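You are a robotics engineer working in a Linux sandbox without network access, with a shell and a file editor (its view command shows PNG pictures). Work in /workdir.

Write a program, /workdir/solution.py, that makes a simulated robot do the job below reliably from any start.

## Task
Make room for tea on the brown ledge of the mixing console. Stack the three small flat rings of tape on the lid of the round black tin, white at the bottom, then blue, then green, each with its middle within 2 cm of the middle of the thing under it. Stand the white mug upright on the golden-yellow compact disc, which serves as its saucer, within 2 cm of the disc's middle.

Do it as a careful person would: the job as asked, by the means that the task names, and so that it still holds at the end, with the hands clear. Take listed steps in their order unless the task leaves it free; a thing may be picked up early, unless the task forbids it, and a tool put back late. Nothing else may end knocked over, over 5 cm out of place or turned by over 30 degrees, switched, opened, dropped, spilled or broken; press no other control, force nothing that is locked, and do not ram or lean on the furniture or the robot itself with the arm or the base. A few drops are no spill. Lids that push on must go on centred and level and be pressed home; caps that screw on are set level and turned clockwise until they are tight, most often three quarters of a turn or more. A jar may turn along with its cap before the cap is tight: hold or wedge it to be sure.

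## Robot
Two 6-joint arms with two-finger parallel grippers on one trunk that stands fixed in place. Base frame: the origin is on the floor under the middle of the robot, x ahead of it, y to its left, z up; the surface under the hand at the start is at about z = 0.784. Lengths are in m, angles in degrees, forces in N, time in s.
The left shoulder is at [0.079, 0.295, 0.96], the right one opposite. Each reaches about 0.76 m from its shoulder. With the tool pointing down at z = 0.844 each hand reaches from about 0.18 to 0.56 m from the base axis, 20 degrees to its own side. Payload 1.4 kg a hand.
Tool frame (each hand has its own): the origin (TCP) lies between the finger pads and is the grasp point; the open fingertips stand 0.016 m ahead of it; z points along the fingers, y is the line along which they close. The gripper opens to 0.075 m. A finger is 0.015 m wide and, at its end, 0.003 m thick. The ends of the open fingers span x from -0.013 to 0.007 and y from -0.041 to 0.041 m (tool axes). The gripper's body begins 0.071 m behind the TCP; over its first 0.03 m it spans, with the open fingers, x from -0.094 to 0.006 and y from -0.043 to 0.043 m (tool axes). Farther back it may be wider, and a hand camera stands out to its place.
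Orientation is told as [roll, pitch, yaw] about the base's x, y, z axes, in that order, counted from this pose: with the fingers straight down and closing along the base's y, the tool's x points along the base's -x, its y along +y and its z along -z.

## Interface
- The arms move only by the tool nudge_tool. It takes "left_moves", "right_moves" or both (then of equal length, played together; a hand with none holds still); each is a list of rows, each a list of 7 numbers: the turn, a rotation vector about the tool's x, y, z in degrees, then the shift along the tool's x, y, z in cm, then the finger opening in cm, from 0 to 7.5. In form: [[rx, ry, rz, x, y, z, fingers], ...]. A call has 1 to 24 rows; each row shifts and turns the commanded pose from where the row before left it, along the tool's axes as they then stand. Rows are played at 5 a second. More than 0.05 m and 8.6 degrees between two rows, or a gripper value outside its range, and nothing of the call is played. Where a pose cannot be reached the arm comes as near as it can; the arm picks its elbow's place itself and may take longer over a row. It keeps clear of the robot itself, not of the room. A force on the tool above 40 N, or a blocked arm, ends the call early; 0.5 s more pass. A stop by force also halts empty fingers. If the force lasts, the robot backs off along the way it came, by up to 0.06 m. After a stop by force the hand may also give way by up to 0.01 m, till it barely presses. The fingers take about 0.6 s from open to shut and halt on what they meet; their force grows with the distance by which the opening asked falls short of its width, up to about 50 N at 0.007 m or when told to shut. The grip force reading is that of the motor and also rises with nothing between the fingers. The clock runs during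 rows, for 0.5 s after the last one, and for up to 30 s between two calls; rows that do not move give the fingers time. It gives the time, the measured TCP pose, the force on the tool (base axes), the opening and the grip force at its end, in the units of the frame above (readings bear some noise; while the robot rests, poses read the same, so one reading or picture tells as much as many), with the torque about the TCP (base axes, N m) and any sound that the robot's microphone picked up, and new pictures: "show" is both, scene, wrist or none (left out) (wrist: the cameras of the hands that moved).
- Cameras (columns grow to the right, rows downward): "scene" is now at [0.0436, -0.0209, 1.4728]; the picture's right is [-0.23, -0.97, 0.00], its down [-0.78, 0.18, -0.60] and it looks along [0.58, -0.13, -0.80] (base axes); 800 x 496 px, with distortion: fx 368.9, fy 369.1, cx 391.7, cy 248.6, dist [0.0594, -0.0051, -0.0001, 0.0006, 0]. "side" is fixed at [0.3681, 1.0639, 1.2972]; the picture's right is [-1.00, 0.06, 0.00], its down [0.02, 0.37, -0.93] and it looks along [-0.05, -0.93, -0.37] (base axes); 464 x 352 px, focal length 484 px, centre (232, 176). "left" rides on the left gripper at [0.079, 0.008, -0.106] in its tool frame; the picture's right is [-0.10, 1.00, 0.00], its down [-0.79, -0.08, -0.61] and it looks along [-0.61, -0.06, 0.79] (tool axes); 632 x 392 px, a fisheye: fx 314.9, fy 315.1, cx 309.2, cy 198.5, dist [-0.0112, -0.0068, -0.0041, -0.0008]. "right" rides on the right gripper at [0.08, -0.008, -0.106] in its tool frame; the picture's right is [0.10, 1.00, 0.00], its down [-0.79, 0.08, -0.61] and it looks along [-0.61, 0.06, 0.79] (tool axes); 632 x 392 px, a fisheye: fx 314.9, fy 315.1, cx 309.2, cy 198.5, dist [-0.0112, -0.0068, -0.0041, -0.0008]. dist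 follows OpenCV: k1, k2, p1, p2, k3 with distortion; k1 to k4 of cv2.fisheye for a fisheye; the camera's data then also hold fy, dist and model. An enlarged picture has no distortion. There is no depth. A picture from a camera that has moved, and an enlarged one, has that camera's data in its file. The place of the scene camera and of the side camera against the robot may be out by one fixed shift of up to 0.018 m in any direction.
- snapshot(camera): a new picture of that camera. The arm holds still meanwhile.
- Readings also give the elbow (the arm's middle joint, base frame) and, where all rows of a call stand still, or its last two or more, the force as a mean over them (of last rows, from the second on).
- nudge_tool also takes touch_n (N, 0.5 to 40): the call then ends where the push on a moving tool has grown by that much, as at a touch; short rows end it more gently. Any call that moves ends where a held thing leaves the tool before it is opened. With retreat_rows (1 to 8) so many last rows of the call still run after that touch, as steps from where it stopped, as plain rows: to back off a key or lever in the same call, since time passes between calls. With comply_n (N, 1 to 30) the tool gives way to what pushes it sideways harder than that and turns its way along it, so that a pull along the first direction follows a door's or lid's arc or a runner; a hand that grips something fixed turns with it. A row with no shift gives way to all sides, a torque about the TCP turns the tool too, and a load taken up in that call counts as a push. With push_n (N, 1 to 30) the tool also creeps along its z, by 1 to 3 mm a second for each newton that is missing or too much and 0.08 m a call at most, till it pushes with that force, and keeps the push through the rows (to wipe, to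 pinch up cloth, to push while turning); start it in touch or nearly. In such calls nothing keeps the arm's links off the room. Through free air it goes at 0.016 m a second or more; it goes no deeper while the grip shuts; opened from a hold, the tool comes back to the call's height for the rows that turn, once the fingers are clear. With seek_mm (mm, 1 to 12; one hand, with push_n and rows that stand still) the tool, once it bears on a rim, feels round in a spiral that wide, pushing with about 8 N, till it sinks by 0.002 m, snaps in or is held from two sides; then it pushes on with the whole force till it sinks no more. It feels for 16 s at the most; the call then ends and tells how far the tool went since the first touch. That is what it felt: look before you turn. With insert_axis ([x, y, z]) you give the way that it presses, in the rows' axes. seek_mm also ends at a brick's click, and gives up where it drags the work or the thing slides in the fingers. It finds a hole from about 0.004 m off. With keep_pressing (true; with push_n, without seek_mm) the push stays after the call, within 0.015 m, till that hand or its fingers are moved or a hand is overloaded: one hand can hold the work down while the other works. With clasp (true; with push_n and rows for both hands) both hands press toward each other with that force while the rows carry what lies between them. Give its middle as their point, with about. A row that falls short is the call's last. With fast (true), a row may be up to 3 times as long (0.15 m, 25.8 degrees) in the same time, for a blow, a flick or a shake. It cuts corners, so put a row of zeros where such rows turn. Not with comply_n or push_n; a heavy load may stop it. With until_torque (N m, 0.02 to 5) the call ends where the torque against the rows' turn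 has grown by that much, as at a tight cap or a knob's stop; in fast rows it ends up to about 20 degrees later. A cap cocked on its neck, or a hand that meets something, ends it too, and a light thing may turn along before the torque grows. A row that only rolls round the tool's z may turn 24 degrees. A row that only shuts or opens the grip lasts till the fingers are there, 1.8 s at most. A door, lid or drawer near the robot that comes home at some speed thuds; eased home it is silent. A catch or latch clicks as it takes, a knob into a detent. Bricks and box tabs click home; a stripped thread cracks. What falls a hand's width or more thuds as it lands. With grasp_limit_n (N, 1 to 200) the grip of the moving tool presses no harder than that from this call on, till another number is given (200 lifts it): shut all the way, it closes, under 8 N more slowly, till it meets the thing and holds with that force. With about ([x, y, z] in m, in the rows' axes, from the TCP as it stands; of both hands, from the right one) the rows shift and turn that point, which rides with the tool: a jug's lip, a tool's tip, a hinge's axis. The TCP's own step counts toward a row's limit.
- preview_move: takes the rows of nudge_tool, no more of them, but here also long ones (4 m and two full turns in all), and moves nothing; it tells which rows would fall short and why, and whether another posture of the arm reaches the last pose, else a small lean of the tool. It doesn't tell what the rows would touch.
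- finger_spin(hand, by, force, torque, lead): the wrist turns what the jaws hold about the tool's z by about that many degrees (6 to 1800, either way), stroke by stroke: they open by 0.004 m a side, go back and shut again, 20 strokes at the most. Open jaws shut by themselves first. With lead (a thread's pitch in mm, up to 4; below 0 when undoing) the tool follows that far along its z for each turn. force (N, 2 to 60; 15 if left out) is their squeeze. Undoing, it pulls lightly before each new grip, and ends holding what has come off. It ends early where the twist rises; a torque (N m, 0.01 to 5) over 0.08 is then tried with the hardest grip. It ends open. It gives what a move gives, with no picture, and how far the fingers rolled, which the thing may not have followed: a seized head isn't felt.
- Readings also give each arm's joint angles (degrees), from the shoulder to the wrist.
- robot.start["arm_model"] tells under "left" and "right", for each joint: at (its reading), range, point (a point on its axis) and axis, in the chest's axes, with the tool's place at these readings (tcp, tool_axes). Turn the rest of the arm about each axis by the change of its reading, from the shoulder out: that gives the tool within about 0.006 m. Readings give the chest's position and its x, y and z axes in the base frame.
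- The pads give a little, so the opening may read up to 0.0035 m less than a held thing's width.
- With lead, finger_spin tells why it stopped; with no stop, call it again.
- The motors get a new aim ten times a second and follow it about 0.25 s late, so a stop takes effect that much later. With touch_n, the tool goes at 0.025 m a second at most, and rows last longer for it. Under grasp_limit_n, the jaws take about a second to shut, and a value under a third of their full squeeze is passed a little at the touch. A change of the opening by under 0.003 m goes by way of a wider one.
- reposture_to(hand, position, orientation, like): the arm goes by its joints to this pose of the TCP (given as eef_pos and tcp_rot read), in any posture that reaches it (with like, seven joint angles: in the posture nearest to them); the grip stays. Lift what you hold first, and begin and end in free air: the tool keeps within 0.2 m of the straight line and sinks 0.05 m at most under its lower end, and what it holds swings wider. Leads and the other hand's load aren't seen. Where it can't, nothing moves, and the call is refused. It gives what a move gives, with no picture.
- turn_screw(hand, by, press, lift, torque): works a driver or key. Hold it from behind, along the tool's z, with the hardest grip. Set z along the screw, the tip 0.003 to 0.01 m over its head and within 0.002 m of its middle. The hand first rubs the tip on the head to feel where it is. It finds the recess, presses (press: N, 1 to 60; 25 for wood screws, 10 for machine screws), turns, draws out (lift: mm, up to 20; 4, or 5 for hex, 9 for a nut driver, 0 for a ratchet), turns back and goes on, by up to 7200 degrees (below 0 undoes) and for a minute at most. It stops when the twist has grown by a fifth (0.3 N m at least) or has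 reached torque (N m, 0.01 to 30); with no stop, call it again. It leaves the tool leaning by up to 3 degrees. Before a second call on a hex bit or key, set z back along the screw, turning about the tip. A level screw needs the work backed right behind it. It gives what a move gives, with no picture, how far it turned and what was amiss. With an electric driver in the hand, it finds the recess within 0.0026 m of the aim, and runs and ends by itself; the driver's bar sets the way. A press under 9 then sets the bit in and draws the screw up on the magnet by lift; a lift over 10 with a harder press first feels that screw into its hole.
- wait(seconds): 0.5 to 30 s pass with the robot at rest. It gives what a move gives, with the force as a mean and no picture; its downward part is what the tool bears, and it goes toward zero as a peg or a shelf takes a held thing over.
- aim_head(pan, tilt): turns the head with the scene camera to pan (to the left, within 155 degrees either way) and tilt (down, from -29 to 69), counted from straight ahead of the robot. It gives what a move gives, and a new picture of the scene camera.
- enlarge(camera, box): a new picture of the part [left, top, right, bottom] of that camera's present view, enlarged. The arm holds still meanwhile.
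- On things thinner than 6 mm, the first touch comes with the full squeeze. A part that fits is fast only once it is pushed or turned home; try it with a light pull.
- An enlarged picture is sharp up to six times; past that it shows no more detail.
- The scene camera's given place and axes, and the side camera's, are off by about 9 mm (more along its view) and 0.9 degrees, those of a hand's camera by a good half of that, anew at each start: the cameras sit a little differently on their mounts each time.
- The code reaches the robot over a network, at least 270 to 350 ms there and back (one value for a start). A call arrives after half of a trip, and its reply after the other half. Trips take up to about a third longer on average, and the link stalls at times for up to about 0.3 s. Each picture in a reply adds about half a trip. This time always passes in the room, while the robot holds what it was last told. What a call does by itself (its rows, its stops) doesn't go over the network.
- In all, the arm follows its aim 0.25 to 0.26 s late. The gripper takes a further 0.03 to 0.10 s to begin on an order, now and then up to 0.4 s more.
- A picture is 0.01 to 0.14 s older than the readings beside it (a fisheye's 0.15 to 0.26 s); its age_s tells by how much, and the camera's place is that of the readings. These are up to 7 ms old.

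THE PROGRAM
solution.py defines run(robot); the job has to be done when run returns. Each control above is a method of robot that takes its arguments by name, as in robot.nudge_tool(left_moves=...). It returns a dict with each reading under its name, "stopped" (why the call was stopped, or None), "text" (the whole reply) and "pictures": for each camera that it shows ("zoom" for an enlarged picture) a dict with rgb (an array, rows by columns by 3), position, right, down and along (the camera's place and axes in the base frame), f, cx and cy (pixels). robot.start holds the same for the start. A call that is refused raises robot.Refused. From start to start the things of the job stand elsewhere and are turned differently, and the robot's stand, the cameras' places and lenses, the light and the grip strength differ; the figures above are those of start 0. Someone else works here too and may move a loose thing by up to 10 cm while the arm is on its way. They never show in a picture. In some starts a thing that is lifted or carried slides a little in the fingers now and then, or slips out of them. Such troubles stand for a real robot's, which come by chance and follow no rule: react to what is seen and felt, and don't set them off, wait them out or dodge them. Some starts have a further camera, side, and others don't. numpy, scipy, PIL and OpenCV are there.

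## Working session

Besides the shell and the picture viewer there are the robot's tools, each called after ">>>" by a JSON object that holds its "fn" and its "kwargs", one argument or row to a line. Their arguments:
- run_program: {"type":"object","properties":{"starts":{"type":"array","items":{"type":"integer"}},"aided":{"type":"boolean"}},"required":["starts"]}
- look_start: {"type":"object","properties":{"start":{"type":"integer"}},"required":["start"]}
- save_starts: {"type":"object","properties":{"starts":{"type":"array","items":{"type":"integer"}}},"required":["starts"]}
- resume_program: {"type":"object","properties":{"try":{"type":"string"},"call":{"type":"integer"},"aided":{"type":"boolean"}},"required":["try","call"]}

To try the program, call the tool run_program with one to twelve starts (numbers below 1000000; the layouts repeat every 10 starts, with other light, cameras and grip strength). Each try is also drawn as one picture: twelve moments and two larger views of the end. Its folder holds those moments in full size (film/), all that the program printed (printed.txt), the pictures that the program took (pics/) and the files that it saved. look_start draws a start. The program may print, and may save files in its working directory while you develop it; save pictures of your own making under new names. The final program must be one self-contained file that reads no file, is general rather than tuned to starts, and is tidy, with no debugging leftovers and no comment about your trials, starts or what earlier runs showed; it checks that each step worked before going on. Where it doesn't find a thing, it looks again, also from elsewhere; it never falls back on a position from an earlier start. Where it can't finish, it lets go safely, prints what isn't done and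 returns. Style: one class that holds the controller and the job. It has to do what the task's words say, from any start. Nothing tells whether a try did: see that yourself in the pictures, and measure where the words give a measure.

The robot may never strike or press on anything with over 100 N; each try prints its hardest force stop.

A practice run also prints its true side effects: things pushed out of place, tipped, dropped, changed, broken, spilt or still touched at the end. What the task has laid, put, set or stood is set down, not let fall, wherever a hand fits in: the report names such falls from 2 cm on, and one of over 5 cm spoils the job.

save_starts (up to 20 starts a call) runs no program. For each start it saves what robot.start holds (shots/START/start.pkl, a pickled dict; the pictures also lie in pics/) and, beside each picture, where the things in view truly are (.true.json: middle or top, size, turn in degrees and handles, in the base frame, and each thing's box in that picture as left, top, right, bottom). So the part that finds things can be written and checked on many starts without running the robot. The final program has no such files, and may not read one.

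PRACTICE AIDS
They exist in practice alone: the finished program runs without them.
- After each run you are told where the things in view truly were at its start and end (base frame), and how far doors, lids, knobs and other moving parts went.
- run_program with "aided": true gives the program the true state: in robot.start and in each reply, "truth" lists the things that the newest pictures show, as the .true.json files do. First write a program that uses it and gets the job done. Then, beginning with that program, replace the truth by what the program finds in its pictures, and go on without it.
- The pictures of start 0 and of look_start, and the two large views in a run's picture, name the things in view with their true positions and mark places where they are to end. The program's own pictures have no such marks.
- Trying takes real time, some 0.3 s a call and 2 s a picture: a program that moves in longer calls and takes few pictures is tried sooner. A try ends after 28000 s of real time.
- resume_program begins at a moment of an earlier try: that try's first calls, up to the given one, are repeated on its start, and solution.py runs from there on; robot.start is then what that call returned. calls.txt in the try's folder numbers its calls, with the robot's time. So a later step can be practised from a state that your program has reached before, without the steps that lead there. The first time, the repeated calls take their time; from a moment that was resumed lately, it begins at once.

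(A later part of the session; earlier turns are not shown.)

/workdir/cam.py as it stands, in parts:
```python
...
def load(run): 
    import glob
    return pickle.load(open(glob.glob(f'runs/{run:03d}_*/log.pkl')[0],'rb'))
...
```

View /workdir/pics/m1.png

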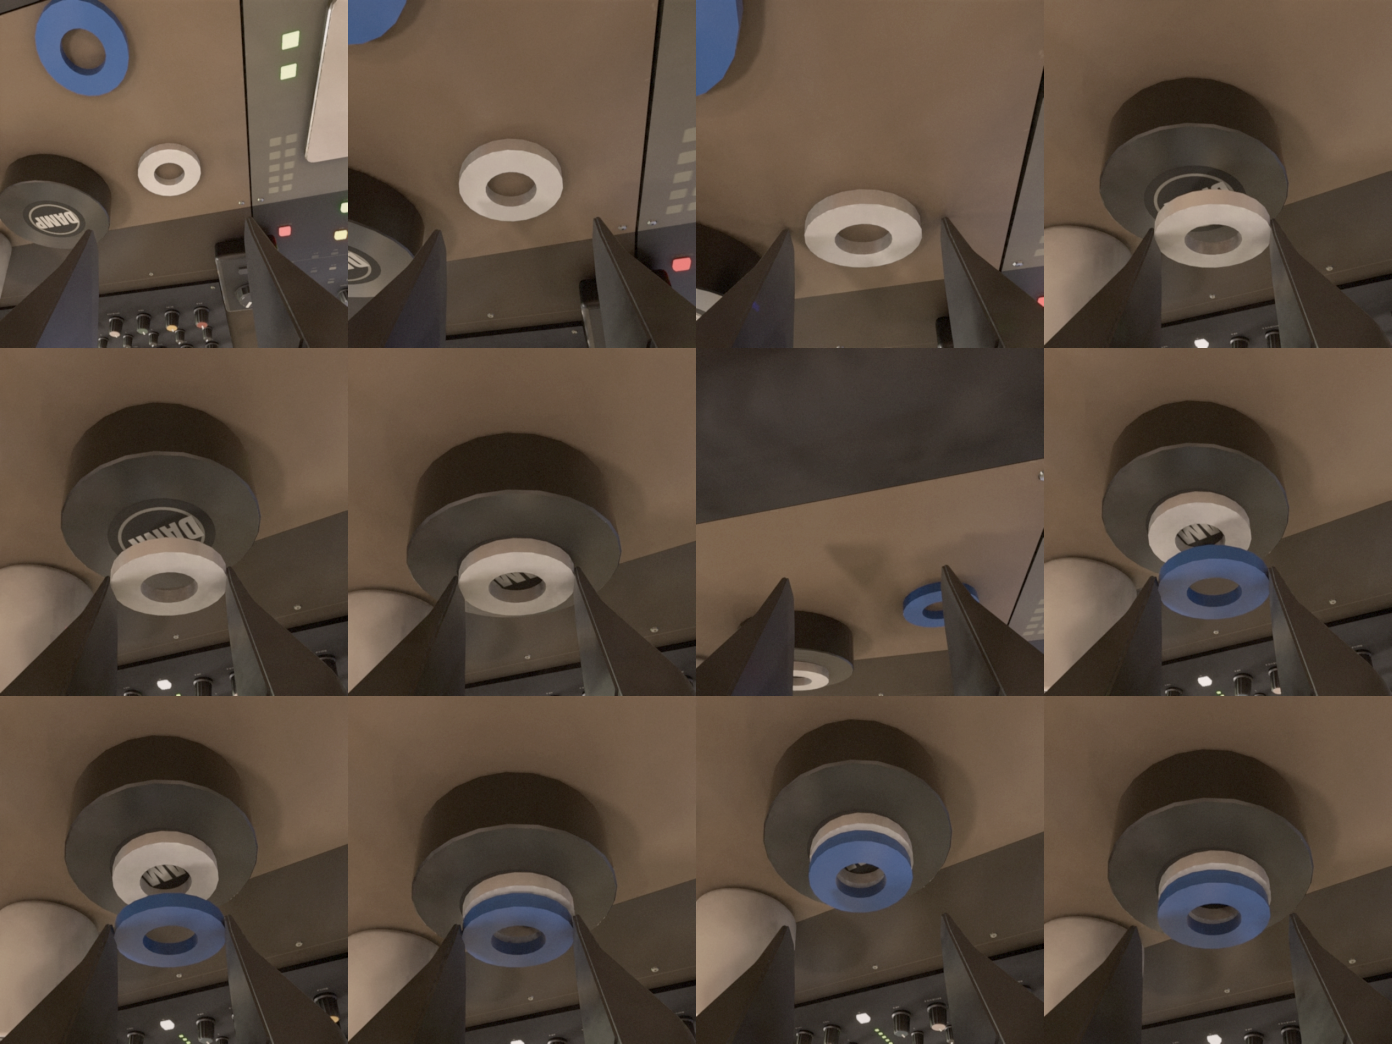

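View /workdir/pics/m.png

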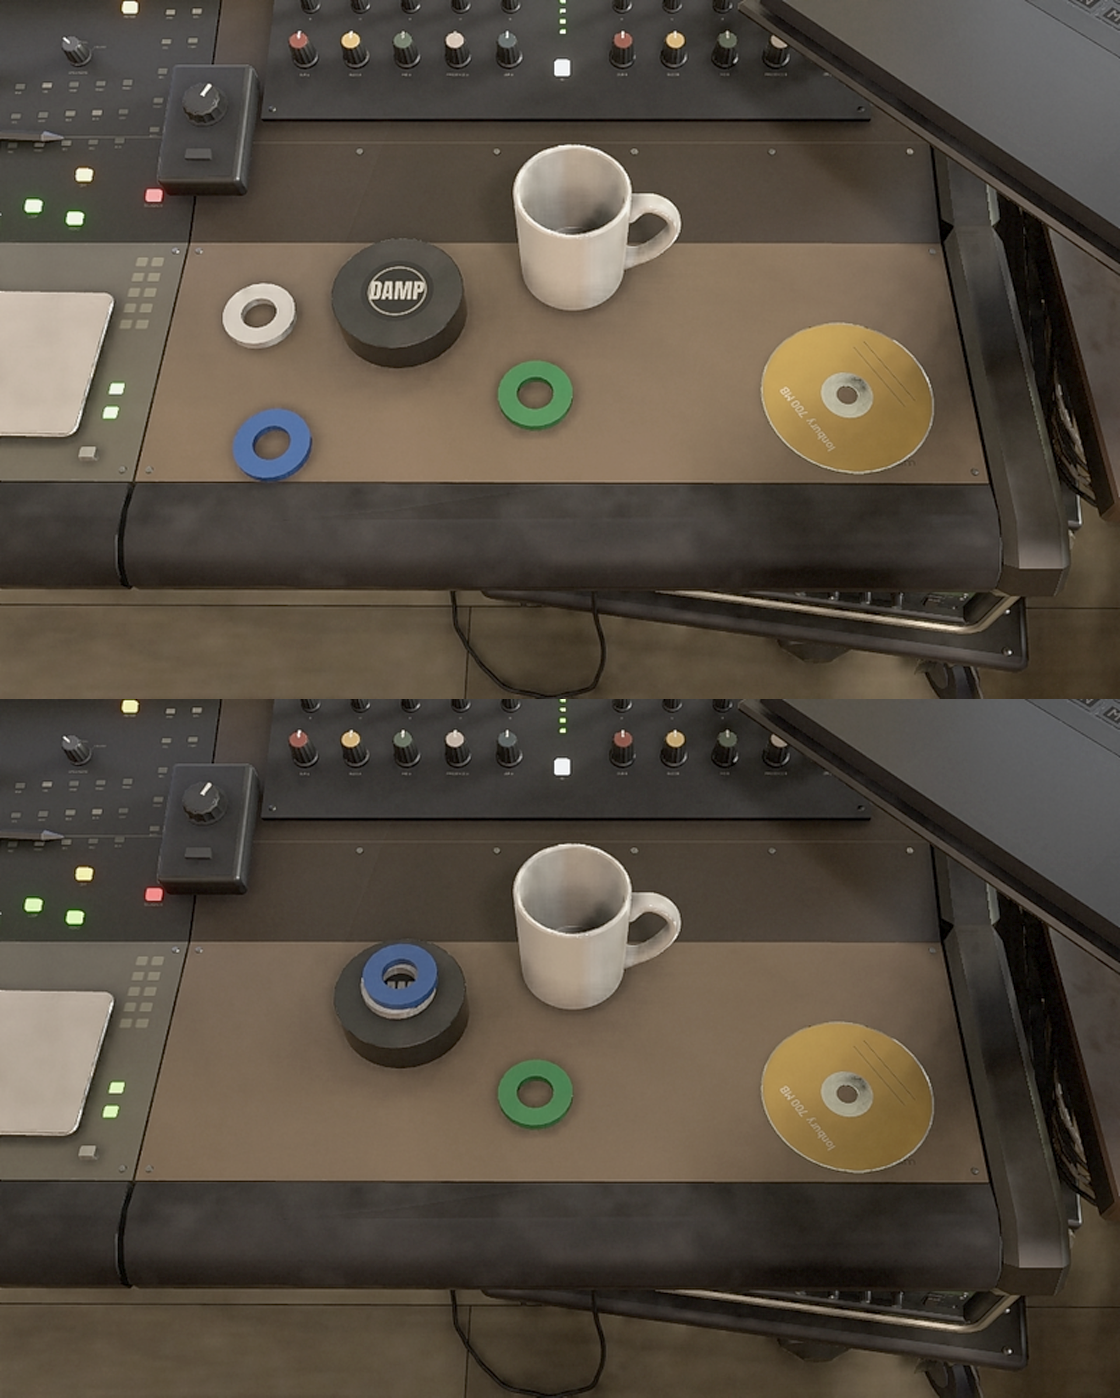

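```bash
cd /workdir && cat > showlog.py <<'E'
import sys,numpy as np
from cam import load
L=load(int(sys.argv[1]))
a,b=int(sys.argv[2]),int(sys.argv[3])
for i,(k,args,o) in enumerate(L):
    if not a<=i<=b: continue
    s='left' if 'left_moves' in args else 'right' if 'right_moves' in args else None
    if s:
        M=np.array(args[s+'_moves'])
        print(i,'t%.1f'%o['clock'],s[0],len(M),'sum',M[:,:6].sum(0).round(1),'op',M[-1,6].round(1),{k:v for k,v in args.items() if 'moves' not in k},'->',(np.array(o[s+'_eef_pos'])*1000).round(1),o[s+'_tcp_rot'],'F',o[s+'_ft_force'],'op',o[s+'_opening'],o[s+'_grasp_force'],(o['stopped'] or '')[:110], o.get('sound',''))
    else: print(i,k,args)
E
python3 showlog.py 4 8 25; python3 showlog.py 4 42 72
```

```text
8 t25.7 l 8 sum [-0.3 -1.1  0.1 -2.8 -0.5 11.5] op 6.8 {} -> [462.7 235.6 837.3] [0.0, -25.9, -8.4] F [-3.3, 1.7, 1.0] op 0.0681 0.1  
9 enlarge {'camera': 'left', 'box': [180, 0, 440, 260]}
10 t28.0 l 4 sum [ 0.   0.1 -0.   0.6 -0.1  1.4] op 6.8 {} -> [469.  232.8 826.7] [0.0, -26.7, -8.5] F [1.0, 0.0, 2.2] op 0.0681 0.1  
11 t29.7 l 4 sum [ 0.  -0.   0.   0.8 -0.   1.2] op 6.8 {} -> [466.9 233.2 811.7] [0.0, -26.7, -8.5] F [-0.2, 0.2, 0.7] op 0.0681 0.1  
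12 t31.8 l 10 sum [ 0.  -0.   0.   0.9 -0.   1.7] op 6.8 {'touch_n': 3} -> [466.7 233.5 804.6] [0.0, -26.7, -8.5] F [-2.6, 0.8, 0.3] op 0.0681 0.1 stopped in row 6 (left hand): the force on the tool changed by as much as was asked; the commanded pose now li 
13 enlarge {'camera': 'left', 'box': [180, 0, 440, 260]}
14 t34.8 l 3 sum [0. 0. 0. 0. 0. 0.] op 0.0 {'grasp_limit_n': 25} -> [466.3 232.2 804.4] [0.1, -26.6, -8.7] F [-0.3, 0.7, 0.9] op 0.0504 23.9  
15 t36.9 l 6 sum [ 0.   0.   0.  -2.5 -0.  -4.6] op 0.0 {} -> [462.6 232.8 848.4] [0.2, -24.9, -8.8] F [-3.4, 1.7, -2.8] op 0.0504 23.5  
16 t39.4 l 8 sum [ 5.7 -0.  12.2 -2.3 -9.3  1.1] op 0.0 {} -> [465.9 139.2 857.1] [0.4, -26.3, -21.5] F [-3.7, 1.1, -0.1] op 0.0504 23.7  
17 enlarge {'camera': 'left', 'box': [180, 0, 440, 260]}
18 t41.8 l 3 sum [ 0.2 -1.4 -0.1 -0.3 -0.6  0.6] op 0.0 {} -> [470.8 130.1 856.3] [0.4, -27.7, -22.0] F [-3.8, 2.0, -0.3] op 0.0504 23.9  
19 enlarge {'camera': 'left', 'box': [180, 0, 440, 260]}
20 t44.4 l 3 sum [ 0.   0.1 -0.   0.2 -0.   0.3] op 0.0 {} -> [471.1 128.4 854.4] [0.3, -27.7, -22.1] F [-3.8, 2.3, 1.2] op 0.0504 23.9  
21 t46.2 l 4 sum [ 0.   0.  -0.   0.6 -0.1  1.1] op 0.0 {} -> [472.  127.9 841.8] [0.2, -27.7, -22.1] F [0.9, -0.1, 1.8] op 0.0504 24.3  
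22 t48.2 l 11 sum [-0.   0.   0.   1.  -0.1  1.7] op 0.0 {'touch_n': 3} -> [471.9 127.7 835.6] [0.3, -27.9, -22.1] F [1.9, -0.8, 0.9] op 0.0504 23.6 stopped in row 5 (left hand): the force on the tool changed by as much as was asked; the commanded pose now li 
23 enlarge {'camera': 'left', 'box': [180, 0, 440, 260]}
24 t50.5 l 3 sum [0. 0. 0. 0. 0. 0.] op 6.4 {} -> [471.1 128.  835.7] [0.3, -27.6, -22.1] F [-0.6, 1.4, 0.1] op 0.0645 0.1  
25 t52.2 l 4 sum [ 0.   0.   0.  -1.2  0.2 -2.2] op 6.4 {} -> [468.5 129.3 852.6] [0.3, -26.2, -22.1] F [-0.7, 1.7, -4.2] op 0.0645 0.0  
42 t93.0 l 4 sum [-0.1  0.2  0.   0.5 -0.1  1.3] op 6.8 {} -> [445.9 243.2 826. ] [0.2, -27.0, -7.6] F [-1.3, 0.5, 2.4] op 0.0684 0.1  
43 t94.7 l 4 sum [-0.   0.  -0.   1.   0.   1.1] op 6.8 {} -> [442.2 244.4 813.5] [0.2, -26.9, -7.5] F [-0.2, 0.3, 1.8] op 0.0684 0.0  
44 t96.4 l 11 sum [ 0.  -0.  -0.   0.9 -0.   1.9] op 6.8 {'touch_n': 3} -> [438.5 245.1 805.9] [0.2, -25.9, -7.5] F [3.3, -1.4, -1.0] op 0.0684 0.0 stopped in row 4 (left hand): the force on the tool changed by as much as was asked; the commanded pose now li 
45 enlarge {'camera': 'left', 'box': [180, 0, 440, 260]}
46 t99.7 l 3 sum [0. 0. 0. 0. 0. 0.] op 0.0 {'grasp_limit_n': 25} -> [438.7 244.7 806. ] [0.2, -26.0, -7.5] F [1.8, -0.1, -0.5] op 0.0501 22.4  
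47 t101.8 l 6 sum [ 0.   0.   0.  -2.6 -0.  -5.2] op 0.0 {} -> [435.2 244.9 859.6] [0.3, -25.1, -7.6] F [-0.9, 0.5, -3.6] op 0.0501 22.4  
48 t104.4 l 9 sum [  6.5  -0.   13.4  -4.9 -10.1   2.3] op 0.0 {} -> [468.  134.4 868. ] [0.5, -26.3, -21.8] F [-3.4, 1.6, -1.4] op 0.0501 22.7  
49 enlarge {'camera': 'left', 'box': [180, 0, 440, 260]}
50 t106.8 l 3 sum [ 0.3 -1.2 -0.1 -0.3 -0.6  0.6] op 0.0 {} -> [469.9 127.7 867.1] [0.4, -27.2, -22.4] F [-3.6, 1.4, 0.1] op 0.0501 22.2  
51 enlarge {'camera': 'left', 'box': [180, 0, 440, 260]}
52 t109.0 l 3 sum [ 0.1  0.  -0.   0.2 -0.   0.3] op 0.0 {} -> [471.5 125.4 864.2] [0.4, -27.6, -22.4] F [-0.1, 0.4, 1.3] op 0.0501 22.7  
53 t110.7 l 4 sum [-0.   0.   0.   0.9 -0.1  1.3] op 0.0 {} -> [469.2 127.  848. ] [0.4, -27.5, -22.4] F [-0.1, 0.3, 1.4] op 0.0501 22.5  
54 t112.0 l 10 sum [ 0.   0.   0.   0.8 -0.1  1.8] op 0.0 {'touch_n': 3} -> [469.2 126.8 845.6] [0.4, -27.4, -22.4] F [1.9, -0.7, -0.4] op 0.0501 23.2 stopped in row 2 (left hand): the force on the tool changed by as much as was asked; the commanded pose now li 
55 t113.3 l 10 sum [ 0.   0.   0.   0.8 -0.1  1.8] op 0.0 {'touch_n': 3} -> [468.9 127.5 844.7] [0.4, -27.3, -22.4] F [3.3, -1.2, -0.8] op 0.0501 23.0 stopped in row 2 (left hand): the force on the tool changed by as much as was asked; the commanded pose now li 
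56 enlarge {'camera': 'left', 'box': [180, 0, 440, 260]}
57 t115.8 l 3 sum [0. 0. 0. 0. 0. 0.] op 6.4 {} -> [468.4 127.  844.6] [0.4, -27.2, -22.4] F [0.0, -0.9, -0.6] op 0.0642 0.0  
58 t117.6 l 4 sum [ 0.   0.   0.  -1.4  0.1 -2.6] op 6.4 {} -> [465.6 128.5 866.5] [0.4, -26.3, -22.4] F [-0.3, 0.0, -2.0] op 0.0642 0.1  
59 t119.5 l 5 sum [ 0.   0.   0.  -0.1  0.1 -8.1] op 6.4 {} -> [432.6 143.4 940.4] [0.4, -26.3, -22.4] F [-0.3, 0.8, -3.3] op 0.0642 0.1  
60 t122.2 l 9 sum [  0.4  12.3   0.6  11.8   0.2 -14.9] op 6.8 {} -> [ 283.3  205.8 1039.2] [0.0, -14.6, -22.7] F [1.1, -0.9, -0.1] op 0.0681 0.0  
61 t126.0 l 14 sum [-14.1   4.5 -63.4   3.9  22.4  -1.3] op 6.8 {} -> [ 210.   433.8 1040.7] [0.0, -9.7, 42.0] F [-1.5, -2.5, -4.0] op 0.0681 0.1  
62 enlarge {'camera': 'scene', 'box': [190, 164, 578, 320]}
63 t133.7 l 14 sum [ 19.3 -13.4  61.3  -8.3 -29.4  15.4] op 6.8 {} -> [402.9 160.8 932.7] [0.0, -24.5, -21.3] F [-5.3, 3.1, -1.3] op 0.0681 0.1  
64 enlarge {'camera': 'left', 'box': [180, 0, 440, 260]}
65 t137.1 l 7 sum [-0.1 -1.8  0.  -4.3 -0.5  8.4] op 6.8 {} -> [471.4 127.8 877.5] [0.0, -26.5, -22.1] F [0.8, 0.2, 0.0] op 0.0681 0.0  
66 enlarge {'camera': 'left', 'box': [180, 0, 440, 260]}
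67 t139.5 l 4 sum [-0.   0.2  0.   0.5 -0.2  1.1] op 6.8 {} -> [476.  123.7 871. ] [0.0, -27.3, -22.3] F [0.4, 0.0, 1.8] op 0.0681 0.0  
68 t141.4 l 5 sum [-0.  -0.   0.   0.9  0.   1.4] op 6.8 {} -> [476.1 123.6 854.4] [0.0, -27.4, -22.3] F [0.3, 0.6, 1.8] op 0.0681 0.0  
69 t142.7 l 13 sum [-0.   0.  -0.   1.3  0.   2.1] op 6.8 {'touch_n': 3} -> [472.9 125.1 852.3] [-0.1, -26.6, -22.2] F [-2.0, 1.1, -1.4] op 0.0681 0.0 stopped in row 2 (left hand): the force on the tool changed by as much as was asked; the commanded pose now li 
70 t144.0 l 13 sum [-0.   0.  -0.   1.3  0.   2.1] op 6.8 {'touch_n': 3} -> [472.8 125.4 852.2] [-0.1, -26.6, -22.2] F [0.1, 0.5, 0.1] op 0.0681 0.0 stopped in row 2 (left hand): the force on the tool changed by as much as was asked; the commanded pose now li 
71 enlarge {'camera': 'left', 'box': [180, 0, 440, 260]}
72 t148.6 l 3 sum [0. 0. 0. 0. 0. 0.] op 0.0 {'grasp_limit_n': 25} -> [472.7 124.9 852.3] [-0.1, -26.6, -22.3] F [-0.1, -0.3, -0.5] op 0.0003 0.0  
```

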